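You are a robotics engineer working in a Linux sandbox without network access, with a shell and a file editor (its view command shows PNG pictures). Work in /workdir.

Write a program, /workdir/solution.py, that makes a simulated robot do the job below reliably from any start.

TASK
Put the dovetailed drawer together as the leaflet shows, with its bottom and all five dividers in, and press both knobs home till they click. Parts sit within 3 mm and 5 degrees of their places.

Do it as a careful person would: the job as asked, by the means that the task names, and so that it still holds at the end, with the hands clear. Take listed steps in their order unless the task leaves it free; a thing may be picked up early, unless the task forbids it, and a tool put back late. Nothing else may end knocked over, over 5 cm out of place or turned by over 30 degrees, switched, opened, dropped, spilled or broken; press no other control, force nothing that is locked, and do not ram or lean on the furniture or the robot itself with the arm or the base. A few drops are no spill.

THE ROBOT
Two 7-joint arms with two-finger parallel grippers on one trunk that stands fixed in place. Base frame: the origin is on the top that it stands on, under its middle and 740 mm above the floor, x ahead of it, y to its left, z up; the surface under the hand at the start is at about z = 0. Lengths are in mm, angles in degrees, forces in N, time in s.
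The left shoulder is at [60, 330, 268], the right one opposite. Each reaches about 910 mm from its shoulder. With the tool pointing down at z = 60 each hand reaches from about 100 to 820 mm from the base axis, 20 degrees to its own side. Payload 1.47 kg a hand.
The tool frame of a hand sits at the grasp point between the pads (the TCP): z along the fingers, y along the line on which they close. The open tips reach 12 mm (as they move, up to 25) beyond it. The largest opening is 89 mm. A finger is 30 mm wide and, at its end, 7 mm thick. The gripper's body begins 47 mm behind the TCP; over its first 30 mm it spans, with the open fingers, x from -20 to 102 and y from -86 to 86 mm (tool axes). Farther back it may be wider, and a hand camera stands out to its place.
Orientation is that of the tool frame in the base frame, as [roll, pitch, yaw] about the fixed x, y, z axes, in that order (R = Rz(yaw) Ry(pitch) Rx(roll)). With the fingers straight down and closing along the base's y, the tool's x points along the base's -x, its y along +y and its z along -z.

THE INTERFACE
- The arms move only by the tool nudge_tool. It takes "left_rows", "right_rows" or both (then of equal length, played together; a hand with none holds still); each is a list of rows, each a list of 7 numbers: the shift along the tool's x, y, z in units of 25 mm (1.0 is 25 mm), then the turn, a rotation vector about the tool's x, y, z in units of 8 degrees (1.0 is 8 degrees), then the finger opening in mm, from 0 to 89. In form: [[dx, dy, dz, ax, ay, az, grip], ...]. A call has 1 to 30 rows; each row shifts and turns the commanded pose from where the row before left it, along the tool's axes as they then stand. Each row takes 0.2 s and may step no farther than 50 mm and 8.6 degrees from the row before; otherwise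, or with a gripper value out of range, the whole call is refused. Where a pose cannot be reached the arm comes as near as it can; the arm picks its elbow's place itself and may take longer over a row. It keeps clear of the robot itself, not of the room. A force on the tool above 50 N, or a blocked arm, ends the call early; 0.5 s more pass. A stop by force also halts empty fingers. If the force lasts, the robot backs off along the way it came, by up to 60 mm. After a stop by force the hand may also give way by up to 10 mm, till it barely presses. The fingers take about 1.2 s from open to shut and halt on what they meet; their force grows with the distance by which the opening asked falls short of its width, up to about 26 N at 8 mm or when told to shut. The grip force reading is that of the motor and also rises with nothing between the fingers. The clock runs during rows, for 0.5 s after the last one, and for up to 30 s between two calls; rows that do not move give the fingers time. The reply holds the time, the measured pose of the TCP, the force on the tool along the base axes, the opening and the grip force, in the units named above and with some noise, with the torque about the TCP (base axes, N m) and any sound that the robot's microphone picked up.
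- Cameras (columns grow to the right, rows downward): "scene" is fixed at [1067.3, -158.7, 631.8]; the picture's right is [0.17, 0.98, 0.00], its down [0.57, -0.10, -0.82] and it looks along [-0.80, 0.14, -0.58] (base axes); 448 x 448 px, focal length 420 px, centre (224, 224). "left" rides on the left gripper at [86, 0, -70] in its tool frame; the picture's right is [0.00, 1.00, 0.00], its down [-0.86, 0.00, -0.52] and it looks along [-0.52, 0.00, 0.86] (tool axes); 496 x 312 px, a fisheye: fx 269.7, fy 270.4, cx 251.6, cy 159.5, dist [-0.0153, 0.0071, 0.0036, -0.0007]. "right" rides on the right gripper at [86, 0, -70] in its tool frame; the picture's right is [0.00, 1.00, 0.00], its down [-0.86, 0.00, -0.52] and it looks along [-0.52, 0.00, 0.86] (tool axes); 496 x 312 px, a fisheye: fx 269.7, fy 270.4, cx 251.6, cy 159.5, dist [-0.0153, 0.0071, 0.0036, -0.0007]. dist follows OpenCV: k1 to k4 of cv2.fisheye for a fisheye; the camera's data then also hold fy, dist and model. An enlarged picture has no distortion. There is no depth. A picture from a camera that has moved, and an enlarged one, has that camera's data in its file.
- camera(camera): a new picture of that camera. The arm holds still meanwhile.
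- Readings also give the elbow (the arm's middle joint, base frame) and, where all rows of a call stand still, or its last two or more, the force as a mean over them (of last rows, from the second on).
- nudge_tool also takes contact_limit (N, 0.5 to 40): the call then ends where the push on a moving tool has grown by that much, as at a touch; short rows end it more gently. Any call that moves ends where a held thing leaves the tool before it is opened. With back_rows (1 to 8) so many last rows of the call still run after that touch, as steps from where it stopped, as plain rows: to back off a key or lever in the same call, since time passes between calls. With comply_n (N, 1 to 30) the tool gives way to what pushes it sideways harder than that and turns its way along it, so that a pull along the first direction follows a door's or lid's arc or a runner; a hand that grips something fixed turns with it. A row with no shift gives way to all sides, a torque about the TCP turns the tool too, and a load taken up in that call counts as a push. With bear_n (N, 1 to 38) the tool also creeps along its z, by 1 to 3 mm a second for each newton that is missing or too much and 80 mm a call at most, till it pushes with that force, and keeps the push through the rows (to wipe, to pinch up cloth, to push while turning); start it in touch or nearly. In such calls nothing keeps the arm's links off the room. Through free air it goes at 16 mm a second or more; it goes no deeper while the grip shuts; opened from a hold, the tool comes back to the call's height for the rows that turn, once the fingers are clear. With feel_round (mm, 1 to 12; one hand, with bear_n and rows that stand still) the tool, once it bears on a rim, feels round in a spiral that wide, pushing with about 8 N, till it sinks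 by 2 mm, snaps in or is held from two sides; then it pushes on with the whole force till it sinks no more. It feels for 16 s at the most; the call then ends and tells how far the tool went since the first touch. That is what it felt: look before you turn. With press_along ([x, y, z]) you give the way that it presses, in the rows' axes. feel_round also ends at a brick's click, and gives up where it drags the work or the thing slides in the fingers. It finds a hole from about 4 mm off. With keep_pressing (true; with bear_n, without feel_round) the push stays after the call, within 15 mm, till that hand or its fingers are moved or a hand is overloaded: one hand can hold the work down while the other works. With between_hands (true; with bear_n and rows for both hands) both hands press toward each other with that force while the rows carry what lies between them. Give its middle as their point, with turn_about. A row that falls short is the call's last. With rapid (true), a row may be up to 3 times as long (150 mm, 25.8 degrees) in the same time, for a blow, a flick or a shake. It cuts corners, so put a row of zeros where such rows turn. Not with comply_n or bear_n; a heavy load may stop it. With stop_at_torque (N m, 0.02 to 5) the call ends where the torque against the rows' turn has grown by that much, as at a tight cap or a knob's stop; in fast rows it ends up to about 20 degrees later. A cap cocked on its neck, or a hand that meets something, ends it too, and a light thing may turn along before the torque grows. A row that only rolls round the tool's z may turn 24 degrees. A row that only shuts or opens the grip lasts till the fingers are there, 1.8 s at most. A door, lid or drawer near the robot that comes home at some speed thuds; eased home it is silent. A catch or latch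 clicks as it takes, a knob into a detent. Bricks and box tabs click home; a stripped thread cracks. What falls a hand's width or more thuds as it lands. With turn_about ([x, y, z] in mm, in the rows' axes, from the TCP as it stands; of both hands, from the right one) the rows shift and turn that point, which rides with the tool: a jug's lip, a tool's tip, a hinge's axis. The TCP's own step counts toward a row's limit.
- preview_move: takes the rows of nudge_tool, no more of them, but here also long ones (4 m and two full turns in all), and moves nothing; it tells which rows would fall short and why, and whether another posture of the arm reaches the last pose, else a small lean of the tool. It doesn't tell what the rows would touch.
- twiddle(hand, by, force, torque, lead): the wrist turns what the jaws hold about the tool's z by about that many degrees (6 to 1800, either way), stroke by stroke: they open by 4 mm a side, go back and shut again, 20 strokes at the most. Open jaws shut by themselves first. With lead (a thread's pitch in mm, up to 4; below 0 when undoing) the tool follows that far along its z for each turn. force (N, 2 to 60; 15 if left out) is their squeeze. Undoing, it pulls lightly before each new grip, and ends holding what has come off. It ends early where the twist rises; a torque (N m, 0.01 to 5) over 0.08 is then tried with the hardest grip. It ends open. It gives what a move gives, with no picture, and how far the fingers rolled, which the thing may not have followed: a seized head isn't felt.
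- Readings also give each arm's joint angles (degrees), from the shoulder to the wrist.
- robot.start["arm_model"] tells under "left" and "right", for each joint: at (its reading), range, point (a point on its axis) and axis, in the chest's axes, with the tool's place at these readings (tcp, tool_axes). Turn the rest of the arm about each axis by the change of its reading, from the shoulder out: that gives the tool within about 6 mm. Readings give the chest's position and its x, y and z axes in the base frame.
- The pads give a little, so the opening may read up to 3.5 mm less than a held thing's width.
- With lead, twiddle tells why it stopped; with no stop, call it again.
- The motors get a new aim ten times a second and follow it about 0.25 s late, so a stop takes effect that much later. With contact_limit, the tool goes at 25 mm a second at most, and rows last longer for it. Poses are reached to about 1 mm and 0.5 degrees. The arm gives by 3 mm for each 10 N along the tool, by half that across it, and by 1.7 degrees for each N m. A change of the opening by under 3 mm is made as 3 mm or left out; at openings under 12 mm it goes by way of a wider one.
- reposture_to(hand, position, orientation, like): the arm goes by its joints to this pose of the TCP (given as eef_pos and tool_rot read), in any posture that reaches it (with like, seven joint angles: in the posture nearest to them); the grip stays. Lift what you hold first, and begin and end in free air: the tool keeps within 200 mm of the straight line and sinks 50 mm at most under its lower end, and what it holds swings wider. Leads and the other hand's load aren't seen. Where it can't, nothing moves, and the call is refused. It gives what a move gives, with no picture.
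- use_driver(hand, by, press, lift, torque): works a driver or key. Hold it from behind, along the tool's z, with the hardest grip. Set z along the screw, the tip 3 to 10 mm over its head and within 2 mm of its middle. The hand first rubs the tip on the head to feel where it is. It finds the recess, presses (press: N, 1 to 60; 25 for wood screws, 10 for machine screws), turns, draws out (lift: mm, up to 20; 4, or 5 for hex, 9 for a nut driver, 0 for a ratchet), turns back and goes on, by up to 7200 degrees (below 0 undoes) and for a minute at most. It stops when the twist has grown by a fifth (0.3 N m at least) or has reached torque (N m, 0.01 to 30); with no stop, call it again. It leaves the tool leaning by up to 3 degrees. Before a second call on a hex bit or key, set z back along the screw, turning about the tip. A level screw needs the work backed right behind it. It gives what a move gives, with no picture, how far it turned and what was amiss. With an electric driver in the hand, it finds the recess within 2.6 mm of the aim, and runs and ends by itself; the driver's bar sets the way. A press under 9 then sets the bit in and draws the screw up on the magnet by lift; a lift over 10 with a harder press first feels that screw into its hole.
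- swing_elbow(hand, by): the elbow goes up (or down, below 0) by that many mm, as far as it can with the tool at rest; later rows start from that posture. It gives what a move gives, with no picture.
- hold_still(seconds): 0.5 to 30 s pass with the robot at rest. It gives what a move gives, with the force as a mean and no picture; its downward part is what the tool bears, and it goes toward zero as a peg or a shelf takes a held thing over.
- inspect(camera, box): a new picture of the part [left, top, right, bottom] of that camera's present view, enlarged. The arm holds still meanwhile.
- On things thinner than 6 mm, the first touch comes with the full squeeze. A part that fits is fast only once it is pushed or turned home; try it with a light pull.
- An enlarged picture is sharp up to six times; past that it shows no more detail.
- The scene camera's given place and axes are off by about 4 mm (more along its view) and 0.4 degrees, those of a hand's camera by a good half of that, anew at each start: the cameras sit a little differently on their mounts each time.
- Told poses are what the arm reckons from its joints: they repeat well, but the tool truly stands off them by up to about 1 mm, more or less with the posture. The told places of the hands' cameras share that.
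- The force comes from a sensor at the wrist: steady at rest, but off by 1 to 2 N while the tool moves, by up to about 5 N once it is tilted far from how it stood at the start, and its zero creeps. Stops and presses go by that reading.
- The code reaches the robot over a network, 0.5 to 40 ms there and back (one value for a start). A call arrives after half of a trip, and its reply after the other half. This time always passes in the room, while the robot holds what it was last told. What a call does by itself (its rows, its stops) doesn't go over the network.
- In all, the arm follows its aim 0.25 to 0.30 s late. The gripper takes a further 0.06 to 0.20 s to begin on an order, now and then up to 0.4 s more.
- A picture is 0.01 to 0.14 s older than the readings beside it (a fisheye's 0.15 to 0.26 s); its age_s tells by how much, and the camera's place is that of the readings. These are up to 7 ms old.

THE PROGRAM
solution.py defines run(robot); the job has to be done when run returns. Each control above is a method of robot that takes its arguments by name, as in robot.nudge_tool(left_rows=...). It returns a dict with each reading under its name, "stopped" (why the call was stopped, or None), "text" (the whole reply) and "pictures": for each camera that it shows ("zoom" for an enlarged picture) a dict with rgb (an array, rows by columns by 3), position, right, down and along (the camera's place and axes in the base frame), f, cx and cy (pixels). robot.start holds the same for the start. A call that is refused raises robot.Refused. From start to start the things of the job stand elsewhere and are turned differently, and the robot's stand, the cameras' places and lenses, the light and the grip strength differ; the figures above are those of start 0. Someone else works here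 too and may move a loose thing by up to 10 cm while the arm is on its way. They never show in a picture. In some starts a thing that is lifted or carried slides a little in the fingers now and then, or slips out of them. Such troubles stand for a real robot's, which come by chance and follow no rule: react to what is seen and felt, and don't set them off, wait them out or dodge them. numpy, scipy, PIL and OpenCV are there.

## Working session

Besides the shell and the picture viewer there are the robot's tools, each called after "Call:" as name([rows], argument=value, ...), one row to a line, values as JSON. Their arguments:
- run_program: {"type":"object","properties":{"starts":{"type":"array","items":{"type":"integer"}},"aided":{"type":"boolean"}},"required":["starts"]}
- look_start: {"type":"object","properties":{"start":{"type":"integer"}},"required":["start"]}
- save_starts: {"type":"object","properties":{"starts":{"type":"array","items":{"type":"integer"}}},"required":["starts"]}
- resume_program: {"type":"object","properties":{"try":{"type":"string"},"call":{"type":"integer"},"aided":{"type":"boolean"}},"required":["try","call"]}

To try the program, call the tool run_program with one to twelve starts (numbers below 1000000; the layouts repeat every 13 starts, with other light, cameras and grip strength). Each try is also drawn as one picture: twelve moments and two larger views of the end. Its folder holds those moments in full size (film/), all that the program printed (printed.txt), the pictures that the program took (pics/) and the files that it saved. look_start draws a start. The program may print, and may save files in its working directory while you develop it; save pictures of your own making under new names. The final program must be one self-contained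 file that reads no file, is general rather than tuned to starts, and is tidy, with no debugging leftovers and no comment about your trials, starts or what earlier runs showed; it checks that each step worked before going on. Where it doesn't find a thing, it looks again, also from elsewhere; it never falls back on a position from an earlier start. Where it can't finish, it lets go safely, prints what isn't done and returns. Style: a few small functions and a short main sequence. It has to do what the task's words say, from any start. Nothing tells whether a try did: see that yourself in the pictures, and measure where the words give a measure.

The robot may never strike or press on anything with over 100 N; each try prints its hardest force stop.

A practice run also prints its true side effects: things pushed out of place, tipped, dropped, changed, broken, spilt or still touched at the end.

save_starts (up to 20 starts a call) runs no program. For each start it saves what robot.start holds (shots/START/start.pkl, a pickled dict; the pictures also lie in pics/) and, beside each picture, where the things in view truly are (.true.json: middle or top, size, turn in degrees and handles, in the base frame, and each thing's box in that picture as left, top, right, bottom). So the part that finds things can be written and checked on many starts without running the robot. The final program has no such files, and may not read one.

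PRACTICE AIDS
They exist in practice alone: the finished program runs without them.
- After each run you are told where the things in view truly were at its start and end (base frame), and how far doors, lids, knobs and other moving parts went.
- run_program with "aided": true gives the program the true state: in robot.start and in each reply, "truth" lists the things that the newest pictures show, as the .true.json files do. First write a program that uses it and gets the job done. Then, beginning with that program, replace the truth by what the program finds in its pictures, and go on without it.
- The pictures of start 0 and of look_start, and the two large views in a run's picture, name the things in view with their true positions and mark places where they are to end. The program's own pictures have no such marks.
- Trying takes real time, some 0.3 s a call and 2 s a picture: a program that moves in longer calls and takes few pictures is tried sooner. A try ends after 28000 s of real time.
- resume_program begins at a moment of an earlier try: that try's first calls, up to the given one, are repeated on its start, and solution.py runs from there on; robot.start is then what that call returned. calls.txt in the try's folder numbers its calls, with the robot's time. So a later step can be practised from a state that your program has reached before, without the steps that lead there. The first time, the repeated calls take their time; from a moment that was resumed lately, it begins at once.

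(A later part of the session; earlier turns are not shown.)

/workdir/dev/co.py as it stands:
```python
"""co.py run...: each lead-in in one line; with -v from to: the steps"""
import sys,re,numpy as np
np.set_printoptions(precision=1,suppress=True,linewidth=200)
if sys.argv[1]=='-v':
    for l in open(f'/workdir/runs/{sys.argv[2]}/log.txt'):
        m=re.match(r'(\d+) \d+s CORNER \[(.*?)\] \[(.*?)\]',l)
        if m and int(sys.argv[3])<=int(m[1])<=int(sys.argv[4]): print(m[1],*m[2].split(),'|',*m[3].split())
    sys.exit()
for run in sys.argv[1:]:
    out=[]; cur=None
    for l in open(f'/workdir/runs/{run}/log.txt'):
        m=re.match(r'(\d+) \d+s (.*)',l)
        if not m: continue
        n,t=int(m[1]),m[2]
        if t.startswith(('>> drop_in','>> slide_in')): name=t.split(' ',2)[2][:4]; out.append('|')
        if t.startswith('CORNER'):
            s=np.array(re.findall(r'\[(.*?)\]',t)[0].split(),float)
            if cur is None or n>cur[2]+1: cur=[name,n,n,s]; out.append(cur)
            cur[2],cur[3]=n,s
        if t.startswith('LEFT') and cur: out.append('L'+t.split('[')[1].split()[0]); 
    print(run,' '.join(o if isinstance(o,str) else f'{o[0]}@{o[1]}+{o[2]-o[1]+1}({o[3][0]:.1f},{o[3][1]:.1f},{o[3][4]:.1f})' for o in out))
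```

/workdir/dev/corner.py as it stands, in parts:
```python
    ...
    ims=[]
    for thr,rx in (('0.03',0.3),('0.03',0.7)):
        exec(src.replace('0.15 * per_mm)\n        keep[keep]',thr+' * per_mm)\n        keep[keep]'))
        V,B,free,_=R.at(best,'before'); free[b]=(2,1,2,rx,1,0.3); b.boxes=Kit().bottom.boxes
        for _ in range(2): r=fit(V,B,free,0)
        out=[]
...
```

Call:
run_program(starts=[70,71,72,73,74,75,76,77,78,79,80,81], aided=true)

```text
start 70: the program ran to its end; ended at 2061 s after 1481 calls; force stops 0; side effects: none; picture: runs/035_start70/film.png
truly, at the start (base frame, mm): oak drawer front middle [204.0, -128.0, 31.0], turned -80.0 degrees; left drawer side middle [350.0, -330.0, 31.0], turned -79.0 degrees; right drawer side middle [376.0, -221.0, 31.0], turned -111.0 degrees; drawer back middle [406.0, -378.0, 25.0], turned 2.0 degrees; plywood drawer bottom middle [385.0, 187.0, 84.0], turned -60.0 degrees; long divider middle [325.0, 152.0, 32.0], turned -60.0 degrees; long divider middle [356.0, 170.0, 32.0], turned -60.0 degrees; short divider middle [232.0, 97.0, 32.0], turned -60.0 degrees; short divider middle [263.0, 115.0, 32.0], turned -60.0 degrees; short divider middle [294.0, 134.0, 32.0], turned -60.0 degrees; walnut knob middle [462.0, -427.0, 10.0], turned -131.0 degrees; walnut knob middle [157.0, -290.0, 10.0], turned 137.0 degrees; divider rack middle [310.0, 143.0, 13.0], turned -60.0 degrees; knob block middle [235.0, -320.0, 8.0], turned -90.0 degrees; dovetailed drawer leaflet middle [585.0, -60.0, 133.0], turned -91.0 degrees; cup hinge middle [365.0, 347.0, 38.0], turned -78.0 degrees
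truly, at the end (base frame, mm): oak drawer front middle [343.0, -150.0, 31.0], turned -1.0 degrees; left drawer side middle [246.0, -72.0, 31.0], turned -1.0 degrees; right drawer side middle [443.0, -75.0, 31.0], turned -1.0 degrees; drawer back middle [346.0, -18.0, 37.0], turned 179.0 degrees; plywood drawer bottom middle [345.0, -69.0, 10.0], turned -1.0 degrees; long divider middle [344.0, -63.0, 32.0], turned 179.0 degrees; long divider middle [344.0, -102.0, 32.0], turned 179.0 degrees; short divider middle [389.0, -84.0, 32.0], turned -91.0 degrees; short divider middle [299.0, -82.0, 32.0], turned 90.0 degrees; short divider middle [344.0, -82.0, 32.0], turned -91.0 degrees; walnut knob middle [295.0, -165.0, 35.0], turned 179.0 degrees; walnut knob middle [157.0, -290.0, 10.0], turned 137.0 degrees; knob block middle [235.0, -320.0, 8.0], turned -90.0 degrees; divider rack middle [310.0, 143.0, 13.0], turned -59.0 degrees
truly, parts that move: way bar (green end pushed in: it drives in; red: o slides from -5 (shut) to 5 (open) mm: 5 at the start, 5 to 5 on the way, 5 at the end; electric cross screwdriver shaft turns from 0 (shut) to 360 (open) degrees: -0 at the start, -0 to -0 on the way, -0 at the end
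Setback: the fingers meet something on their way to the knob. @1142
Setback: the fingers meet something on their way to the knob. @1251
Setback: the fingers meet something on their way to the knob. @1365
Setback: the fingers meet something on their way to the knob. @1481
ENDED 1481 SystemError('too many setbacks')
calls 1481 t 2060.9

start 71: the program ran to its end; ended at 2078 s after 1483 calls; force stops 0; side effects: none; picture: runs/035_start71/film.png
truly, at the start (base frame, mm): oak drawer front middle [230.0, -92.0, 31.0], turned -96.0 degrees; left drawer side middle [339.0, -268.0, 31.0], turned -119.0 degrees; right drawer side middle [327.0, -346.0, 31.0], turned -81.0 degrees; drawer back middle [364.0, -425.0, 25.0], turned -6.0 degrees; plywood drawer bottom middle [428.0, 205.0, 84.0], turned -67.0 degrees; long divider middle [365.0, 179.0, 32.0], turned -67.0 degrees; long divider middle [398.0, 193.0, 32.0], turned -67.0 degrees; short divider middle [265.0, 138.0, 32.0], turned -67.0 degrees; short divider middle [298.0, 151.0, 32.0], turned -67.0 degrees; short divider middle [331.0, 165.0, 32.0], turned -67.0 degrees; walnut knob middle [430.0, -52.0, 10.0], turned 93.0 degrees; walnut knob middle [100.0, -423.0, 10.0], turned -39.0 degrees; divider rack middle [348.0, 172.0, 13.0], turned -67.0 degrees; dovetailed drawer leaflet middle [596.0, -125.0, 133.0], turned -91.0 degrees; knob block middle [185.0, -320.0, 8.0], turned -90.0 degrees; cup hinge middle [395.0, 347.0, 38.0], turned -99.0 degrees
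truly, at the end (base frame, mm): oak drawer front middle [264.0, -30.0, 31.0], turned -167.0 degrees; left drawer side middle [377.0, -82.0, 31.0], turned -167.0 degrees; right drawer side middle [186.0, -128.0, 31.0], turned -167.0 degrees; drawer back middle [295.0, -159.0, 37.0], turned 13.0 degrees; plywood drawer bottom middle [283.0, -109.0, 10.0], turned -167.0 degrees; long divider middle [285.0, -115.0, 32.0], turned 13.0 degrees; long divider middle [275.0, -77.0, 32.0], turned 13.0 degrees; short divider middle [236.0, -107.0, 32.0], turned 103.0 degrees; short divider middle [325.0, -85.0, 32.0], turned -77.0 degrees; short divider middle [280.0, -96.0, 32.0], turned 104.0 degrees; walnut knob middle [307.0, -4.0, 35.0], turned -167.0 degrees; walnut knob middle [100.0, -423.0, 10.0], turned -39.0 degrees; knob block middle [185.0, -320.0, 8.0], turned -90.0 degrees
truly, parts that move: way bar (green end pushed in: it drives in; red: o slides from -5 (shut) to 5 (open) mm: 5 at the start, 5 to 5 on the way, 5 at the end; electric cross screwdriver shaft turns from 0 (shut) to 360 (open) degrees: -0 at the start, -0 to -0 on the way, -0 at the end
Setback: the bottom does not go in. @478
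Setback: the fingers meet something on their way to the knob. @1269
Setback: the fingers meet something on their way to the knob. @1376
Setback: the fingers meet something on their way to the knob. @1483
ENDED 1483 SystemError('too many setbacks')
calls 1483 t 2078.4

start 72: the program ran to its end; ended at 1979 s after 1433 calls; force stops 0; side effects: none; picture: runs/035_start72/film.png
truly, at the start (base frame, mm): oak drawer front middle [150.0, -67.0, 31.0], turned -82.0 degrees; left drawer side middle [297.0, -222.0, 31.0], turned -88.0 degrees; right drawer side middle [317.0, -267.0, 31.0], turned -94.0 degrees; drawer back middle [322.0, -318.0, 25.0], turned -7.0 degrees; plywood drawer bottom middle [340.0, 220.0, 84.0], turned -95.0 degrees; long divider middle [271.0, 225.0, 32.0], turned -95.0 degrees; long divider middle [307.0, 222.0, 32.0], turned -95.0 degrees; short divider middle [164.0, 235.0, 32.0], turned -95.0 degrees; short divider middle [200.0, 232.0, 32.0], turned -95.0 degrees; short divider middle [235.0, 228.0, 32.0], turned -95.0 degrees; walnut knob middle [37.0, -220.0, 10.0], turned -127.0 degrees; walnut knob middle [270.0, -172.0, 10.0], turned -58.0 degrees; dovetailed drawer leaflet middle [557.0, -163.0, 133.0], turned -91.0 degrees; divider rack middle [253.0, 227.0, 13.0], turned -95.0 degrees; cup hinge middle [315.0, 397.0, 38.0], turned -78.0 degrees; cup hinge middle [395.0, 397.0, 38.0], turned -99.0 degrees
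truly, at the end (base frame, mm): oak drawer front middle [324.0, 20.0, 31.0], turned 180.0 degrees; left drawer side middle [422.0, -57.0, 31.0], turned 180.0 degrees; right drawer side middle [226.0, -56.0, 31.0], turned -180.0 degrees; drawer back middle [324.0, -112.0, 37.0], turned 0.0 degrees; plywood drawer bottom middle [324.0, -60.0, 10.0], turned -180.0 degrees; long divider middle [324.0, -67.0, 32.0], turned 0.0 degrees; long divider middle [324.0, -28.0, 32.0], turned 0.0 degrees; short divider middle [279.0, -48.0, 32.0], turned -90.0 degrees; short divider middle [370.0, -48.0, 32.0], turned 90.0 degrees; short divider middle [324.0, -47.0, 32.0], turned 90.0 degrees; walnut knob middle [276.0, 36.0, 35.0], turned 180.0 degrees; walnut knob middle [372.0, 36.0, 35.0], turned 0.0 degrees
Setback: the right arm finds no way back. @144
The drawer is together, and both knobs are home.
calls 1430 t 1978.7

start 73: the program ran to its end; ended at 1333 s after 941 calls; force stops 0; side effects: dr bottom is still touched; picture: runs/035_start73/film.png
truly, at the start (base frame, mm): oak drawer front middle [292.0, 240.0, 31.0], turned 38.0 degrees; left drawer side middle [239.0, 344.0, 31.0], turned 71.0 degrees; right drawer side middle [340.0, 490.0, 31.0], turned 35.0 degrees; drawer back middle [399.0, 526.0, 25.0], turned 143.0 degrees; plywood drawer bottom middle [12.0, 185.0, 84.0], turned 52.0 degrees; long divider middle [66.0, 142.0, 32.0], turned 52.0 degrees; long divider middle [38.0, 164.0, 32.0], turned 52.0 degrees; short divider middle [151.0, 75.0, 32.0], turned 52.0 degrees; short divider middle [123.0, 97.0, 32.0], turned 52.0 degrees; short divider middle [94.0, 120.0, 32.0], turned 52.0 degrees; walnut knob middle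 [175.0, 271.0, 10.0], turned -129.0 degrees; walnut knob middle [127.0, 424.0, 10.0], turned 33.0 degrees; knob block middle [414.0, 392.0, 8.0], turned 45.0 degrees; dovetailed drawer leaflet middle [46.0, 582.0, 133.0], turned 42.0 degrees
truly, at the end (base frame, mm): oak drawer front middle [316.0, -76.0, 31.0], turned 45.0 degrees; left drawer side middle [191.0, -90.0, 31.0], turned 45.0 degrees; right drawer side middle [330.0, 48.0, 31.0], turned 45.0 degrees; drawer back middle [399.0, 526.0, 25.0], turned 143.0 degrees; plywood drawer bottom middle [177.0, 65.0, 233.0], turned -135.0 degrees; long divider middle [66.0, 142.0, 32.0], turned 52.0 degrees; long divider middle [38.0, 164.0, 32.0], turned 52.0 degrees; short divider middle [151.0, 75.0, 32.0], turned 52.0 degrees; short divider middle [123.0, 97.0, 32.0], turned 52.0 degrees; short divider middle [94.0, 120.0, 32.0], turned 52.0 degrees; walnut knob middle [173.0, 273.0, 10.0], turned -177.0 degrees; walnut knob middle [127.0, 424.0, 10.0], turned 33.0 degrees; divider rack middle [80.0, 131.0, 13.0], turned 52.0 degrees; hinge cover middle [-47.0, -90.0, 5.0], turned 40.0 degrees; hinge cover middle [-91.0, -46.0, 5.0], turned 51.0 degrees; cup hinge middle [-206.0, 69.0, 38.0], turned 36.0 degrees
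Setback: the bottom does not go in. @473
Setback: the bottom does not go in. @633
Setback: the bottom does not go in. @791
Setback: the bottom does not go in. @934
ENDED 934 SystemError('too many setbacks')
calls 934 t 1333.5

start 74: the program ran to its end; ended at 2297 s after 1605 calls; force stops 2, the hardest at 64 N; side effects: dr front is still touched; picture: runs/035_start74/film.png
truly, at the start (base frame, mm): oak drawer front middle [179.0, -53.0, 31.0], turned -67.0 degrees; left drawer side middle [314.0, -213.0, 31.0], turned -78.0 degrees; right drawer side middle [368.0, -271.0, 31.0], turned -85.0 degrees; drawer back middle [330.0, -378.0, 25.0], turned 6.0 degrees; plywood drawer bottom middle [426.0, 214.0, 84.0], turned -80.0 degrees; long divider middle [358.0, 202.0, 32.0], turned -80.0 degrees; long divider middle [393.0, 208.0, 32.0], turned -80.0 degrees; short divider middle [252.0, 183.0, 32.0], turned -80.0 degrees; short divider middle [287.0, 189.0, 32.0], turned -80.0 degrees; short divider middle [322.0, 196.0, 32.0], turned -80.0 degrees; walnut knob middle [275.0, 30.0, 10.0], turned -97.0 degrees; walnut knob middle [365.0, 60.0, 10.0], turned -161.0 degrees; dovetailed drawer leaflet middle [581.0, -94.0, 133.0], turned -88.0 degrees; divider rack middle [340.0, 199.0, 13.0], turned -80.0 degrees; knob block middle [185.0, -270.0, 8.0], turned -90.0 degrees; cup hinge middle [395.0, 397.0, 38.0], turned -99.0 degrees
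truly, at the end (base frame, mm): oak drawer front middle [304.0, -113.0, 31.0], turned 13.0 degrees; left drawer side middle [192.0, -59.0, 31.0], turned 12.0 degrees; right drawer side middle [383.0, -16.0, 31.0], turned 12.0 degrees; drawer back middle [276.0, 17.0, 37.0], turned -167.0 degrees; plywood drawer bottom middle [287.0, -33.0, 10.0], turned 12.0 degrees; long divider middle [286.0, -27.0, 32.0], turned -167.0 degrees; long divider middle [294.0, -65.0, 32.0], turned -167.0 degrees; short divider middle [334.0, -36.0, 32.0], turned -78.0 degrees; short divider middle [246.0, -56.0, 32.0], turned -78.0 degrees; short divider middle [290.0, -46.0, 32.0], turned 102.0 degrees; walnut knob middle [260.0, -139.0, 35.0], turned -167.0 degrees; walnut knob middle [354.0, -118.0, 35.0], turned 13.0 degrees; dovetailed drawer leaflet middle [581.0, -94.0, 133.0], turned -88.0 degrees; knob block middle [185.0, -270.0, 8.0], turned -90.0 degrees; divider rack middle [339.0, 199.0, 13.0], turned -80.0 degrees
truly, parts that move: way bar (green end pushed in: it drives in; red: o slides from -5 (shut) to 5 (open) mm: 5 at the start, 5 to 5 on the way, 5 at the end
Setback: a knob is not in its hole. @1196
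Setback: the knob is not where it was. @1320
Setback: the knob is not to be seen. @1493
Setback: the fingers meet something on their way to the knob. @1605
ENDED 1605 SystemError('too many setbacks')
calls 1605 t 2297.3

start 75: the program ran to its end; ended at 1556 s after 1229 calls; force stops 0; side effects: none; picture: runs/035_start75/film.png
truly, at the start (base frame, mm): oak drawer front middle [236.0, -123.0, 31.0], turned -68.0 degrees; left drawer side middle [398.0, -252.0, 31.0], turned -73.0 degrees; right drawer side middle [396.0, -348.0, 31.0], turned -89.0 degrees; drawer back middle [407.0, -412.0, 25.0], turned -10.0 degrees; plywood drawer bottom middle [352.0, 201.0, 84.0], turned -64.0 degrees; long divider middle [291.0, 171.0, 32.0], turned -64.0 degrees; long divider middle [323.0, 187.0, 32.0], turned -64.0 degrees; short divider middle [194.0, 123.0, 32.0], turned -64.0 degrees; short divider middle [226.0, 139.0, 32.0], turned -64.0 degrees; short divider middle [258.0, 155.0, 32.0], turned -64.0 degrees; walnut knob middle [371.0, -163.0, 10.0], turned 0.0 degrees; walnut knob middle [452.0, -189.0, 10.0], turned -121.0 degrees; divider rack middle [274.0, 163.0, 13.0], turned -64.0 degrees; dovetailed drawer leaflet middle [626.0, -186.0, 133.0], turned -90.0 degrees; knob block middle [235.0, -320.0, 8.0], turned -90.0 degrees; cup hinge middle [365.0, 347.0, 38.0], turned -78.0 degrees
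truly, at the end (base frame, mm): oak drawer front middle [381.0, 24.0, 31.0], turned -178.0 degrees; left drawer side middle [481.0, -50.0, 31.0], turned -179.0 degrees; right drawer side middle [285.0, -56.0, 31.0], turned -178.0 degrees; drawer back middle [384.0, -109.0, 37.0], turned 2.0 degrees; plywood drawer bottom middle [383.0, -57.0, 10.0], turned -178.0 degrees; long divider middle [384.0, -64.0, 32.0], turned -178.0 degrees; long divider middle [383.0, -25.0, 32.0], turned -178.0 degrees; short divider middle [338.0, -46.0, 32.0], turned -88.0 degrees; short divider middle [429.0, -43.0, 32.0], turned -88.0 degrees; short divider middle [384.0, -44.0, 32.0], turned 92.0 degrees; walnut knob middle [429.0, 41.0, 35.0], turned -178.0 degrees; walnut knob middle [333.0, 38.0, 35.0], turned 2.0 degrees
truly, parts that move: way bar (green end pushed in: it drives in; red: o slides from -5 (shut) to 5 (open) mm: 5 at the start, 5 to 5 on the way, 5 at the end; electric cross screwdriver shaft turns from 0 (shut) to 360 (open) degrees: -0 at the start, -0 to -0 on the way, -0 at the end
The drawer is together, and both knobs are home.
calls 1229 t 1555.7

start 76: the program ran to its end; ended at 1492 s after 1188 calls; force stops 0; side effects: none; picture: runs/035_start76/film.png
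truly, at the start (base frame, mm): oak drawer front middle [208.0, -66.0, 31.0], turned -103.0 degrees; left drawer side middle [366.0, -177.0, 31.0], turned -84.0 degrees; right drawer side middle [349.0, -274.0, 31.0], turned -89.0 degrees; drawer back middle [278.0, -359.0, 25.0], turned 2.0 degrees; plywood drawer bottom middle [379.0, 160.0, 84.0], turned -99.0 degrees; long divider middle [311.0, 171.0, 32.0], turned -99.0 degrees; long divider middle [347.0, 165.0, 32.0], turned -99.0 degrees; short divider middle [204.0, 187.0, 32.0], turned -99.0 degrees; short divider middle [240.0, 182.0, 32.0], turned -99.0 degrees; short divider middle [275.0, 176.0, 32.0], turned -99.0 degrees; walnut knob middle [93.0, -186.0, 10.0], turned -166.0 degrees; walnut knob middle [120.0, -95.0, 10.0], turned -164.0 degrees; dovetailed drawer leaflet middle [555.0, -149.0, 133.0], turned -90.0 degrees; divider rack middle [293.0, 174.0, 13.0], turned -99.0 degrees; cup hinge middle [395.0, 397.0, 38.0], turned -99.0 degrees; knob block middle [185.0, -270.0, 8.0], turned -90.0 degrees
truly, at the end (base frame, mm): oak drawer front middle [294.0, -99.0, 31.0], turned -1.0 degrees; left drawer side middle [197.0, -21.0, 31.0], turned -1.0 degrees; right drawer side middle [393.0, -24.0, 31.0], turned -1.0 degrees; drawer back middle [297.0, 34.0, 37.0], turned 179.0 degrees; plywood drawer bottom middle [295.0, -18.0, 10.0], turned -1.0 degrees; long divider middle [295.0, -11.0, 32.0], turned 179.0 degrees; long divider middle [294.0, -51.0, 32.0], turned -1.0 degrees; short divider middle [340.0, -32.0, 32.0], turned -91.0 degrees; short divider middle [249.0, -30.0, 32.0], turned -91.0 degrees; short divider middle [295.0, -31.0, 32.0], turned -91.0 degrees; walnut knob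 middle [342.0, -115.0, 35.0], turned 179.0 degrees; walnut knob middle [246.0, -114.0, 35.0], turned 179.0 degrees
The drawer is together, and both knobs are home.
calls 1187 t 1492.2

start 77: the program ran to its end; ended at 2321 s after 1637 calls; force stops 0; side effects: none; picture: runs/035_start77/film.png
truly, at the start (base frame, mm): oak drawer front middle [142.0, -50.0, 31.0], turned -92.0 degrees; left drawer side middle [247.0, -152.0, 31.0], turned -123.0 degrees; right drawer side middle [318.0, -271.0, 31.0], turned -85.0 degrees; drawer back middle [331.0, -320.0, 25.0], turned 0.0 degrees; plywood drawer bottom middle [364.0, 192.0, 84.0], turned -117.0 degrees; long divider middle [303.0, 224.0, 32.0], turned -117.0 degrees; long divider middle [335.0, 207.0, 32.0], turned -117.0 degrees; short divider middle [207.0, 273.0, 32.0], turned -117.0 degrees; short divider middle [239.0, 257.0, 32.0], turned -117.0 degrees; short divider middle [271.0, 240.0, 32.0], turned -117.0 degrees; walnut knob middle [202.0, 89.0, 10.0], turned 85.0 degrees; walnut knob middle [414.0, -384.0, 10.0], turned 82.0 degrees; divider rack middle [287.0, 232.0, 13.0], turned -117.0 degrees; cup hinge middle [395.0, 397.0, 38.0], turned -99.0 degrees; dovetailed drawer leaflet middle [573.0, -94.0, 133.0], turned -93.0 degrees; cup hinge middle [315.0, 397.0, 38.0], turned -78.0 degrees
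truly, at the end (base frame, mm): oak drawer front middle [306.0, -60.0, 31.0], turned -15.0 degrees; left drawer side middle [232.0, 40.0, 31.0], turned -15.0 degrees; right drawer side middle [421.0, -10.0, 31.0], turned -15.0 degrees; drawer back middle [341.0, 68.0, 37.0], turned 165.0 degrees; plywood drawer bottom middle [328.0, 18.0, 10.0], turned -15.0 degrees; long divider middle [329.0, 25.0, 32.0], turned -15.0 degrees; long divider middle [319.0, -13.0, 32.0], turned 165.0 degrees; short divider middle [280.0, 17.0, 32.0], turned -104.0 degrees; dovetailed drawer leaflet middle [573.0, -94.0, 133.0], turned -93.0 degrees; knob block middle [185.0, -270.0, 8.0], turned -90.0 degrees
Setback: a knob is not in its hole. @1168
Setback: the knob is not to be seen. @1328
Setback: the knob is not to be seen. @1486
Setback: the knob is not to be seen. @1637
ENDED 1637 SystemError('too many setbacks')
calls 1637 t 2321.3

start 78: the program ran to its end; ended at 1728 s after 1447 calls; force stops 0; side effects: none; picture: runs/035_start78/film.png
truly, at the start (base frame, mm): oak drawer front middle [326.0, -101.0, 31.0], turned 8.0 degrees; left drawer side middle [407.0, 84.0, 31.0], turned -6.0 degrees; right drawer side middle [541.0, 60.0, 31.0], turned -15.0 degrees; drawer back middle [611.0, 104.0, 25.0], turned 95.0 degrees; plywood drawer bottom middle [117.0, 170.0, 84.0], turned 23.0 degrees; long divider middle [144.0, 107.0, 32.0], turned 23.0 degrees; long divider middle [130.0, 140.0, 32.0], turned 23.0 degrees; short divider middle [187.0, 8.0, 32.0], turned 23.0 degrees; short divider middle [172.0, 41.0, 32.0], turned 23.0 degrees; short divider middle [158.0, 74.0, 32.0], turned 23.0 degrees; walnut knob middle [536.0, -174.0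, 10.0], turned -55.0 degrees; walnut knob middle [261.0, -191.0, 10.0], turned -16.0 degrees; knob block middle [520.0, -65.0, 8.0], turned 0.0 degrees; dovetailed drawer leaflet middle [399.0, 346.0, 133.0], turned -1.0 degrees; divider rack middle [151.0, 91.0, 13.0], turned 23.0 degrees
truly, at the end (base frame, mm): oak drawer front middle [354.0, -165.0, 31.0], turned 176.0 degrees; left drawer side middle [445.0, -249.0, 31.0], turned 176.0 degrees; right drawer side middle [250.0, -234.0, 31.0], turned 176.0 degrees; drawer back middle [344.0, -297.0, 37.0], turned 176.0 degrees; plywood drawer bottom middle [347.0, -246.0, 10.0], turned 176.0 degrees; long divider middle [347.0, -252.0, 32.0], turned -4.0 degrees; long divider middle [350.0, -213.0, 32.0], turned 176.0 degrees; short divider middle [304.0, -229.0, 32.0], turned 86.0 degrees; short divider middle [394.0, -236.0, 32.0], turned -94.0 degrees; short divider middle [348.0, -232.0, 32.0], turned -94.0 degrees; walnut knob middle [403.0, -153.0, 35.0], turned -4.0 degrees; walnut knob middle [307.0, -146.0, 35.0], turned -4.0 degrees; dovetailed drawer leaflet middle [399.0, 346.0, 133.0], turned -1.0 degrees
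Setback: the knob does not go in. @1206
Setback: the knob does not go in. @1296
The drawer is together, and both knobs are home.
calls 1441 t 1727.7

start 79: the program ran to its end; ended at 1553 s after 1247 calls; force stops 0; side effects: none; picture: runs/035_start79/film.png
truly, at the start (base frame, mm): oak drawer front middle [238.0, -87.0, 31.0], turned -92.0 degrees; left drawer side middle [412.0, -253.0, 31.0], turned -73.0 degrees; right drawer side middle [355.0, -348.0, 31.0], turned -97.0 degrees; drawer back middle [290.0, -400.0, 25.0], turned 5.0 degrees; plywood drawer bottom middle [396.0, 201.0, 84.0], turned -61.0 degrees; long divider middle [336.0, 168.0, 32.0], turned -61.0 degrees; long divider middle [368.0, 186.0, 32.0], turned -61.0 degrees; short divider middle [242.0, 116.0, 32.0], turned -61.0 degrees; short divider middle [273.0, 134.0, 32.0], turned -61.0 degrees; short divider middle [305.0, 151.0, 32.0], turned -61.0 degrees; walnut knob middle [109.0, -159.0, 10.0], turned -50.0 degrees; walnut knob middle [302.0, -193.0, 10.0], turned -59.0 degrees; dovetailed drawer leaflet middle [625.0, -190.0, 133.0], turned -95.0 degrees; divider rack middle [320.0, 160.0, 13.0], turned -61.0 degrees; knob block middle [235.0, -320.0, 8.0], turned -90.0 degrees; cup hinge middle [365.0, 347.0, 38.0], turned -78.0 degrees
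truly, at the end (base frame, mm): oak drawer front middle [378.0, -112.0, 31.0], turned -2.0 degrees; left drawer side middle [283.0, -32.0, 31.0], turned -2.0 degrees; right drawer side middle [478.0, -39.0, 31.0], turned -2.0 degrees; drawer back middle [383.0, 20.0, 37.0], turned 178.0 degrees; plywood drawer bottom middle [381.0, -31.0, 10.0], turned 178.0 degrees; long divider middle [381.0, -25.0, 32.0], turned -2.0 degrees; long divider middle [380.0, -64.0, 32.0], turned -2.0 degrees; short divider middle [426.0, -46.0, 32.0], turned 88.0 degrees; short divider middle [335.0, -43.0, 32.0], turned 88.0 degrees; short divider middle [380.0, -44.0, 32.0], turned 88.0 degrees; walnut knob middle [426.0, -130.0, 35.0], turned -2.0 degrees; walnut knob middle [330.0, -126.0, 35.0], turned -2.0 degrees
truly, parts that move: way bar (green end pushed in: it drives in; red: o slides from -5 (shut) to 5 (open) mm: 5 at the start, 5 to 5 on the way, 5 at the end; electric cross screwdriver shaft turns from 0 (shut) to 360 (open) degrees: -0 at the start, -0 to -0 on the way, -0 at the end
The drawer is together, and both knobs are home.
calls 1247 t 1553.2

start 80: the program ran to its end; ended at 1813 s after 1470 calls; force stops 0; side effects: dr knob is still touched; picture: runs/035_start80/film.png
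truly, at the start (base frame, mm): oak drawer front middle [200.0, -56.0, 31.0], turned -70.0 degrees; left drawer side middle [297.0, -239.0, 31.0], turned -102.0 degrees; right drawer side middle [342.0, -307.0, 31.0], turned -89.0 degrees; drawer back middle [287.0, -359.0, 25.0], turned 5.0 degrees; plywood drawer bottom middle [394.0, 169.0, 84.0], turned -123.0 degrees; long divider middle [336.0, 206.0, 32.0], turned -123.0 degrees; long divider middle [366.0, 187.0, 32.0], turned -123.0 degrees; short divider middle [245.0, 265.0, 32.0], turned -123.0 degrees; short divider middle [275.0, 245.0, 32.0], turned -123.0 degrees; short divider middle [306.0, 226.0, 32.0], turned -123.0 degrees; walnut knob middle [104.0, -68.0, 10.0], turned -131.0 degrees; walnut knob middle [313.0, -175.0, 10.0], turned -42.0 degrees; dovetailed drawer leaflet middle [571.0, -179.0, 133.0], turned -90.0 degrees; divider rack middle [321.0, 216.0, 13.0], turned -123.0 degrees; knob block middle [185.0, -270.0, 8.0], turned -90.0 degrees; cup hinge middle [395.0, 397.0, 38.0], turned -99.0 degrees
truly, at the end (base frame, mm): oak drawer front middle [265.0, 4.0, 31.0], turned -165.0 degrees; left drawer side middle [380.0, -46.0, 31.0], turned -165.0 degrees; right drawer side middle [191.0, -97.0, 31.0], turned -165.0 degrees; drawer back middle [300.0, -126.0, 37.0], turned 15.0 degrees; plywood drawer bottom middle [287.0, -75.0, 10.0], turned -165.0 degrees; long divider middle [288.0, -82.0, 32.0], turned 15.0 degrees; long divider middle [278.0, -44.0, 32.0], turned 15.0 degrees; short divider middle [239.0, -75.0, 32.0], turned -75.0 degrees; short divider middle [327.0, -51.0, 32.0], turned 105.0 degrees; short divider middle [283.0, -63.0, 32.0], turned -75.0 degrees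; walnut knob middle [104.0, -68.0, 10.0], turned -131.0 degrees; walnut knob middle [301.0, 55.0, 35.0], turned -165.0 degrees; divider rack middle [321.0, 216.0, 13.0], turned -123.0 degrees; knob block middle [185.0, -270.0, 8.0], turned -90.0 degrees; dovetailed drawer leaflet middle [571.0, -179.0, 133.0], turned -90.0 degrees; hinge cover middle [232.0, 397.0, 5.0], turned -84.0 degrees
Setback: the bottom does not go in. @447
Setback: the bottom does not go in. @552
Setback: the knob does not go in. @1376
Setback: the knob does not go in. @1470
ENDED 1470 SystemError('too many setbacks')
calls 1470 t 1812.7

start 81: the program ran to its end; ended at 1759 s after 1441 calls; force stops 0; side effects: none; picture: runs/035_start81/film.png
truly, at the start (base frame, mm): oak drawer front middle [205.0, -61.0, 31.0], turned -73.0 degrees; left drawer side middle [331.0, -222.0, 31.0], turned -93.0 degrees; right drawer side middle [331.0, -276.0, 31.0], turned -85.0 degrees; drawer back middle [247.0, -353.0, 25.0], turned -1.0 degrees; plywood drawer bottom middle [339.0, 183.0, 84.0], turned -122.0 degrees; long divider middle [281.0, 220.0, 32.0], turned -122.0 degrees; long divider middle [311.0, 201.0, 32.0], turned -122.0 degrees; short divider middle [190.0, 278.0, 32.0], turned -122.0 degrees; short divider middle [220.0, 259.0, 32.0], turned -122.0 degrees; short divider middle [250.0, 239.0, 32.0], turned -122.0 degrees; walnut knob middle [464.0, -389.0, 10.0], turned 160.0 degrees; walnut knob middle [89.0, -166.0, 10.0], turned -68.0 degrees; dovetailed drawer leaflet middle [548.0, -75.0, 133.0], turned -98.0 degrees; divider rack middle [266.0, 230.0, 13.0], turned -122.0 degrees; cup hinge middle [395.0, 397.0, 38.0], turned -99.0 degrees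; cup hinge middle [315.0, 397.0, 38.0], turned -78.0 degrees
truly, at the end (base frame, mm): oak drawer front middle [299.0, 16.0, 31.0], turned -178.0 degrees; left drawer side middle [400.0, -59.0, 31.0], turned -178.0 degrees; right drawer side middle [204.0, -64.0, 31.0], turned -178.0 degrees; drawer back middle [304.0, -117.0, 37.0], turned -178.0 degrees; plywood drawer bottom middle [302.0, -65.0, 10.0], turned -178.0 degrees; long divider middle [303.0, -72.0, 32.0], turned 1.0 degrees; long divider middle [301.0, -32.0, 32.0], turned 1.0 degrees; short divider middle [257.0, -53.0, 32.0], turned -88.0 degrees; short divider middle [348.0, -51.0, 32.0], turned -89.0 degrees; short divider middle [302.0, -52.0, 32.0], turned -89.0 degrees; walnut knob middle [450.0, 29.0, 10.0], turned -55.0 degrees; walnut knob middle [89.0, -166.0, 10.0], turned -68.0 degrees; dovetailed drawer leaflet middle [548.0, -75.0, 133.0], turned -98.0 degrees; divider rack middle [267.0, 229.0, 13.0], turned -123.0 degrees; knob block middle [185.0, -270.0, 8.0], turned -90.0 degrees; cup hinge middle [315.0, 397.0, 38.0], turned -78.0 degrees
Setback: the bottom does not go in. @454
Setback: the knob does not go in. @1340
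Setback: the knob does not go in. @1436
Setback: the knob has slipped out of the left hand. @1438
ENDED 1438 SystemError('too many setbacks')
calls 1438 t 1759.0
```

```bash
cd /workdir; for s in 70 71 72 73 74 75 76 77 78 79 80 81; do python3 dev/co.py 035_start$s | cut -c1-330; done; python3 dev/co.py -v 035_start73 0 473 | awk '{printf "%s; ", $0} NR%2==0{print ""}'
```

```text
035_start70 | | | bott@397+43(-0.3,0.6,0.6) L5. | L-0.4 | long@580+28(0.1,0.4,0.1) L0.3 | long@681+31(-0.0,-0.2,0.1) L0.2 | shor@779+31(-0.6,0.0,-0.2) L19.5 L-0.6 | shor@889+31(-0.6,-0.4,-0.4) L19.2 L0.2 | shor@1000+31(-0.8,-0.1,-0.1) L20.2 L1. L1.4
035_start71 | | | bott@426+48(3.3,0.0,0.0) | bott@529+43(-0.6,0.6,0.5) L-1.1 | L-0.3 | long@709+29(-0.1,0.1,-0.0) L-0.3 | long@813+35(-0.5,1.4,1.4) L0.3 | shor@921+31(-0.9,-0.1,-0.0) L0. | shor@1022+31(-0.6,0.3,0.5) L19.8 L0.3 | shor@1140+31(-0.3,0.1,-0.2) L0.1 L1.9
035_start72 | | | bott@612+43(0.1,0.4,0.3) L2.2 | L0.1 | long@794+36(-0.3,1.2,0.3) L-0. | long@901+31(-0.1,-0.1,-0.1) L0. | shor@1000+30(-0.4,-0.0,-0.0) L-0.2 | shor@1105+31(-0.4,-0.0,-0.2) L-0.1 | shor@1214+31(-0.4,0.0,0.0) L0.6 L1.4 L1.2
035_start73 | | | bott@393+48(-0.3,2.1,2.1) L71.8 L65.2 L57.2 | bott@540+61(-0.6,3.3,2.9) L70.6 L62.1 L52.6 | bott@701+61(-0.4,3.4,2.3) L114.4 L60.3 L53.4 | bott@857+48(-0.4,2.2,2.3) L76.4 L74. L69.7
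035_start74 | | | bott@363+48(-0.5,0.7,2.1) L-0.9 | L-0.9 | long@548+31(-0.5,-0.3,-0.3) L-0. | long@648+31(-0.5,-0.2,-0.0) L0.1 | shor@756+30(-0.0,-0.1,-0.1) L18.8 L-0.2 | shor@864+31(-0.4,-0.0,-0.0) L18.7 L-0.6 | shor@970+31(-0.5,-0.2,-0.0) L18.8 L-1.3 L1.2 L0.8
035_start75 | | | bott@389+43(-0.4,0.7,0.0) L1.3 | L0.3 | long@577+29(-0.1,0.1,0.1) L0.2 | long@677+30(-0.0,-0.5,-0.3) L0.3 | shor@779+30(-0.1,0.0,0.3) L18.7 L-0.9 | shor@897+31(-0.5,0.3,0.0) L0.3 | shor@1006+31(-0.3,-0.3,0.1) L19.1 L-0.3 L2.6 L2.7
035_start76 | | | bott@360+43(-0.3,1.0,1.3) L0.3 | L46.2 L-0.5 | long@560+30(0.0,-0.1,0.0) L0.3 | long@661+41(-0.1,-1.3,-1.3) L-0.9 | shor@775+31(-0.5,0.4,-0.1) L20.1 L0.1 | shor@887+31(-0.3,-0.1,0.1) L0.6 | shor@983+31(-0.4,0.2,0.0) L19.3 L-0.2 L1.6 L2.1
035_start77 | | | bott@363+48(-0.5,2.0,1.9) L2.3 | L-0.9 | long@548+31(-0.4,0.1,-0.2) L0.4 | long@646+30(-0.2,-0.4,-0.2) L0.2 | shor@746+31(-0.5,-0.1,0.2) L19.2 L-0.7 | shor@851+30(-0.4,-0.1,-0.0) L-0.8 | shor@952+31(-0.5,0.1,-0.1) L0.2 L1.4 L0.8
035_start78 | | | bott@409+48(-0.1,0.8,1.3) L4. | L47.7 L-0.5 | long@617+34(-0.2,-0.2,1.1) L0.1 | long@726+31(-0.2,0.3,0.1) L0.1 | shor@823+31(-0.5,-0.3,-0.2) L19.1 L0.4 | shor@934+30(-0.3,0.1,0.1) L19. L0.1 | shor@1043+31(-0.7,-0.0,-0.4) L19.1 L-0.3 L11. L3.5 L3.1 L3.1 L3.2 L3.4 L3. L3.4 L2.9 L3.4 L3.1 L3.3 L2.9 L3. L2.6 L2.1
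035_start79 | | | bott@413+43(-0.5,1.0,0.9) L-0.1 | L-0.1 | long@597+30(-0.2,-0.1,-0.2) L-0.1 | long@699+36(-0.1,0.1,1.5) L0.2 | shor@810+31(-0.4,-0.0,-0.1) L19.4 L-0.3 | shor@922+31(-0.4,0.1,-0.0) L19.5 L0.4 | shor@1032+30(-0.2,0.3,0.3) L-0.4 L1.9 L1.6
035_start80 | | | bott@383+43(-0.5,0.9,0.6) L9.2 | bott@502+46(3.4,0.0,0.0) | bott@604+48(-0.5,2.2,1.3) L1.9 | L-0.4 | long@794+30(0.1,0.3,0.4) L-0.6 | long@898+31(-0.2,0.1,0.1) L-0. | shor@1003+31(-0.6,-0.4,-0.2) L-0.1 | shor@1103+31(-0.3,0.3,0.6) L18.9 L-0.1 | shor@1213+31(-0.6,-0.1,-0.2) L0.5 L3.1 L3.7 L3.1 L3.3 L3.4 L3.4 L3.
035_start81 | | | bott@404+46(3.5,0.0,0.0) | bott@508+57(-0.5,-0.7,0.5) L0.7 | L0.4 | long@706+30(-0.4,0.0,0.2) L0.1 | long@809+30(-0.1,0.5,0.1) L-0. | shor@908+30(-0.3,0.1,0.2) L18.9 L-1.2 | shor@1017+31(-0.7,0.3,-0.0) L20.1 L0.6 | shor@1136+30(-0.2,0.2,0.4) L37.4 L18.5 L-1.2 L3.2 L3.3 L3.8 L4. L3.9 L4.2 L3.1 L3.4 L13.3 L14. L4
393 0.7 0. 0. 0.7 0. 0. | 0.1 0. 0.3 0.1 -0. -0.3; 394 0.7 0. -1. 0.7 0. 0. | 0.1 0.1 0.3 0.1 0.3 -0.4; 
395 0.7 0. -2. 0.7 0. 0. | 0. 0.2 0.2 0. 0.3 -0.3; 396 0.7 0. -3. 0.7 0. 0. | 0.1 -0.1 0.3 0.1 -0.1 -0.6; 
397 0.7 0. -4. 0.7 0. 0. | 0.1 -0.1 0.5 0.1 -0.1 -0.8; 398 0.7 0. -5. 0.7 0. 0. | 0.2 -0.1 0.6 0.2 -0.3 -0.7; 
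399 0.7 0. -6. 0.7 0. 0. | 0.1 0.1 2.7 0.1 0.1 -0.2; 400 0.7 0. -3.5 0.7 0. 0. | 0.2 0.1 0.5 0.2 -0.1 -0.8; 
401 0.7 1.3 -3.5 0.7 1.3 0. | 0.4 -0. 1.2 0.4 0.1 -0.9; 402 0.7 1.3 -4.5 0.7 1.3 0. | 0. 0.1 0.3 0. -0. -0.3; 
403 0.7 1.3 -5.5 0.7 1.3 0. | 0.2 -0.1 0.6 0.2 -0.2 -0.7; 404 0.7 1.3 -6.5 0.7 1.3 0. | 0.1 0.3 0.7 0.1 -0.1 -0.5; 
405 0.7 1.3 -7.5 0.7 1.3 0. | 0.1 0.4 0.6 0.1 0.1 -0.3; 406 0.7 1.3 -8.5 0.7 1.3 0. | 0.1 0.2 0.4 0.1 0. -0.6; 
407 0.7 1.3 -9.5 0.7 1.3 0. | 0.2 0.2 0.7 0.2 0. -0.9; 408 0.7 1.3 -10.5 0.7 1.3 0. | -0. 0.5 -0. -0. 0.2 -0.1; 
409 0.7 1.3 -11.5 0.7 1.3 0. | -0. 0.4 -0.1 -0. 0.1 -0.1; 410 0.7 1.3 -12.5 0.7 1.3 0. | 0.1 0.4 0.6 0.1 0. -0.4; 
411 0.7 1.3 -13.5 0.7 1.3 0. | 0.1 0.4 0.8 0.1 -0. -0.5; 412 0.7 1.3 -14.5 0.7 1.3 0. | 0.1 0.4 0.5 0.1 0. -0.3; 
413 0.7 1.3 -15.5 0.7 1.3 0. | 0.2 0.4 0.6 0.2 0.2 -0.6; 414 0.7 1.3 -16.5 0.7 1.3 0. | 0.2 0.4 0.9 0.2 0.2 -0.8; 
415 0.4 1.3 -16.5 0.4 1.3 0. | 0.3 0.4 1. 0.3 0.1 -0.9; 416 -0. 1.3 -16.5 -0. 1.3 0. | 0.2 0.3 1. 0.2 0.1 -0.8; 
417 -0.4 1.3 -16.5 -0.4 1.3 0. | 0.3 0.3 1. 0.3 0.1 -1.; 418 -0.8 1.3 -16.5 -0.8 1.3 0. | 0.2 0.5 0.3 0.2 -0. -0.6; 
419 -1.1 1.3 -16.5 -1.1 1.3 0. | 0.2 0.4 0.8 0.2 0.1 -0.5; 420 -1.1 1.3 -16.5 -1.1 1.3 0. | 0.2 0.3 0.7 0.2 -0. -0.6; 
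421 -1.1 1.3 -16.5 -1.1 1.3 -1. | 0.2 0.3 0.6 0.2 -0. -0.6; 422 -1.1 1.3 -16.5 -1.1 1.3 -2. | 0.1 0.4 0.3 0.1 -0. -0.5; 
423 -1.1 1.3 -16.5 -1.1 1.3 -3. | 0.1 0.6 1. 0.1 0. -0.2; 424 -1.1 1.3 -16.5 -1.1 1.3 -4. | 0. 0.6 0.8 0. -0.1 -0.3; 
425 -1.1 1.3 -16.5 -1.1 1.3 -5. | 0. 0.8 0.5 0. 0.2 -0.2; 426 -1.1 1.3 -16.5 -1.1 1.3 -6. | -0. 0.5 0.2 -0. 0.3 -0.1; 
427 -1.1 1.3 -16.5 -1.1 1.3 -7. | 0.2 0.6 0.6 0.2 0.2 -0.6; 428 -1.1 1.3 -16.5 -1.1 1.3 -8. | 0.1 0.5 0.6 0.1 0.5 -0.4; 
429 -1.1 1.3 -16.5 -1.1 1.3 -9. | 0.1 0.2 0.4 0.1 0.6 -0.3; 430 -1.1 1.3 -16.5 -1.1 1.3 -10. | 0.1 0.2 0.4 0.1 0.5 -0.4; 
431 -1.1 1.3 -16.5 -1.1 1.3 -11. | 0.2 0.4 0.4 0.2 0.4 -0.6; 432 -1.1 1.3 -16.5 -1.1 1.3 -12. | 0.2 0.5 0.7 0.2 0.5 -0.6; 
433 -1.1 1.3 -16.5 -1.1 1.3 -13. | 0. 0.3 0.3 0. 0.3 -0.1; 434 -1.1 1.3 -16.5 -1.1 1.3 -14. | 0.2 0.4 0.9 0.2 0.6 -0.9; 
435 -1.1 1.3 -16.5 -1.1 1.3 -15. | 0.2 0.4 0.6 0.2 0.5 -0.8; 436 -1.1 1.3 -16.5 -1.1 1.3 -16. | 0.1 0.6 0.2 0.1 0.4 -0.4; 
437 -0.8 1.5 -16.5 -0.8 1.5 -16.5 | -0. 0.5 0.3 -0. 0.5 -0.3; 438 -0.6 1.7 -16.5 -0.6 1.7 -16.5 | -0.1 0.4 -0.1 -0.1 0.5 -0.; 
439 -0.5 1.9 -16.5 -0.5 1.9 -16.5 | -0. 0.5 0. -0. 0.5 -0.4; 440 -0.3 2.1 -16.5 -0.3 2.1 -16.5 | -0. 0.3 -0.1 -0. 0.6 -0.2; 
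```

```bash
cd /workdir; python3 dev/fl.py 035_start73 350 473 | cut -c1-200; grep "^44[1-4] " runs/035_start73/log.txt | grep nudge | cut -c1-200; sed -i "s/for thr,rx in (('0.03',0.3),('0.03',0.7)):/for thr,rx in (('0.03',0.3),):/; s/V,B,free,_=R.at(best,'before'); free\[b\]=(2,1,2,rx,1,0.3); b.boxes=Kit().bottom.boxes/V,B,free,_=R.at(best)/; s/for _ in range(2): r=fit(V,B,free,0)/r={b:np.ones(30)}/; s/^Image.fromarray(np.hstack(rows)).save.*/tile(rows,6)/" dev/corner.py; python3 dev/corner.py 035_start{70,71,72,73,74,75,76,77,78,79,80,81}
```

```text
362 F23/6v fro .81[-0.1 -0.1 0.4]-0.4/130 ls .68[1.3 0.4 0.4]-0.1/38 rs .29[0.4 0.1 1.7]0.3/38 bot .86[0.6 0 2.9]-0.5/140
370 F24/6v fro .99[1.7 -1.5 0.4]-0.0/130 ls .85[-1.2 -1.4 1.1]0.0/38 rs .79[-0.3 -1.3 1.6]0.4/38 bot .82[0.7 0 1.9]-0.3/140
379 F25/6v fro .98[1.6 -0.9 0.7]-0.1/130 ls .85[-0.5 -1.2 1.3]0.1/38 rs .87[0 -1.3 1.5]0.3/38 bot .86[0.2 0.6 0.6]-0.2/142
389 F26/6v fro .97[1.9 -1.1 0.9]0.0/130 ls .89[-0.9 -1.4 1.3]0.2/38 rs .90[-0.2 -1.5 1.7]0.3/38 bot .87[0.1 0.6 0.2]-0.0/142
448 F27/4v fro .99[2.3 -0.4 -0.1]-0.0/130 ls .87[-0.8 -2.3 0.6]0.4/40 rs .80[-0.1 -1.9 2.5]-0.4/40 bot .71[0.3 1.1 -1.9]0.2/141
448 LEFT bottom [71.8 71.7] 3.9
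449 FEEL 71.8 70.4 [-1.2 1.6 -1]
450 FEEL 71.8 67.7 [-0.9 1.1 -0.7]
457 F28/4v fro .98[1.5 -0.5 0.6]-0.1/130 ls .85[-0.1 -1.5 0.4]0.4/39 rs .91[0 -1.8 2]-0.6/39 bot .70[0.9 0.7 -2.2]0.3/141
457 LEFT bottom [65.2 64.3] 3.8
458 FEEL 64.8 63.5 [-1.4 2 -1.4]
459 FEEL 64.8 60.9 [-1 1.2 -1.4]
466 F29/4v fro .98[2.1 0.1 -0.1]0.1/130 ls .76[0.1 -1.2 0.1]0.6/39 rs .96[0.7 -1.7 0.8]-0.5/39 bot .75[0.2 0.5 -1.1]0.5/141
466 LEFT bottom [57.2 55.9] 3.1
467 FEEL 56.6 55.3 [-1.3 1.1 -1.4]
468 FEEL 56.6 52.5 [-1.2 1.2 -1.2]
473 Setback: the bottom does not go in @473
473 >> stand_clear
441 627s    nudge l n30 lim5 pos [192.4  75.8 167.4] rot [128.2   0.   45.3] F [-1.2  1.3 -1.1] M [0.17, 0.05, 0.02] o 5.1 q [ 47 -48  54 169 160 -11 -15]   
442 634s    nudge l n30 lim5 pos [205.2  63.3 153.7] rot [128.2   0.   45.3] F [-1.6  1.5 -1.2] M [0.09, 0.03, -0.04] o 5.1 q [ 37 -46  56 167 168  -5 -28]   
035_start70 26 0.03 [-96.9 149.7   9.8] [ 97.  149.9   9.9] 1.0 [-20.7  -0.7 145.1 180.    0.2  -0.1]
035_start71 24 0.03 [-96.3 148.3  10.4] [ 96.9 150.1   9.6] 1.0 [ -20.2    0.2  146.6 -179.8    0.2 -179.9]
035_start72 30 0.03 [-96.7 151.   10. ] [ 96.4 150.5  10.1] 1.0 [ -20.9    1.1  144.7 -180.    -0.   180. ]
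035_start73 26 0.03 [-96.9 151.1  10.2] [ 96.4 150.    9.7] 1.0 [ -20.8   -0.2  146.   179.8   -0.1 -179.7]
035_start74 26 0.03 [-97.5 150.3  10.6] [ 97.3 150.   10.1] 1.0 [ -20.2   -0.7  146.9 -179.9   -0.    -0.1]
035_start75 24 0.03 [-96.8 149.8   9.4] [ 97.  151.   10.1] 1.0 [ -20.2   -0.   145.9  180.     0.1 -180. ]
035_start76 26 0.03 [-97.1 150.4   9.9] [ 96.4 149.8   9.9] 1.0 [ -21.4   -1.3  145.3 -179.8   -0.1   -0. ]
035_start77 24 0.03 [-97.1 150.4  10.1] [ 96.9 150.7   9.1] 1.0 [ -21.     0.2  145.8 -179.7   -0.3   -0. ]
035_start78 28 0.03 [-97.5 149.6  10.4] [ 96.6 149.1  10.3] 1.0 [ -20.2    0.8  143.5 -179.9   -0.4  179.9]
035_start79 28 0.03 [-97.8 150.6  10.1] [ 96.2 149.6  10.3] 1.0 [ -22.     0.5  146.8  179.7    0.5 -179.8]
035_start80 26 0.03 [-96.7 150.1  10.7] [ 97.4 151.    9.4] 1.0 [ -21.9    0.4  142.9 -179.8    0.1 -179.9]
035_start81 26 0.03 [-97.3 149.6  10.6] [ 96.4 150.4  11. ] 1.0 [ -21.1    1.1  146.6 -179.5    0.   180. ]
```

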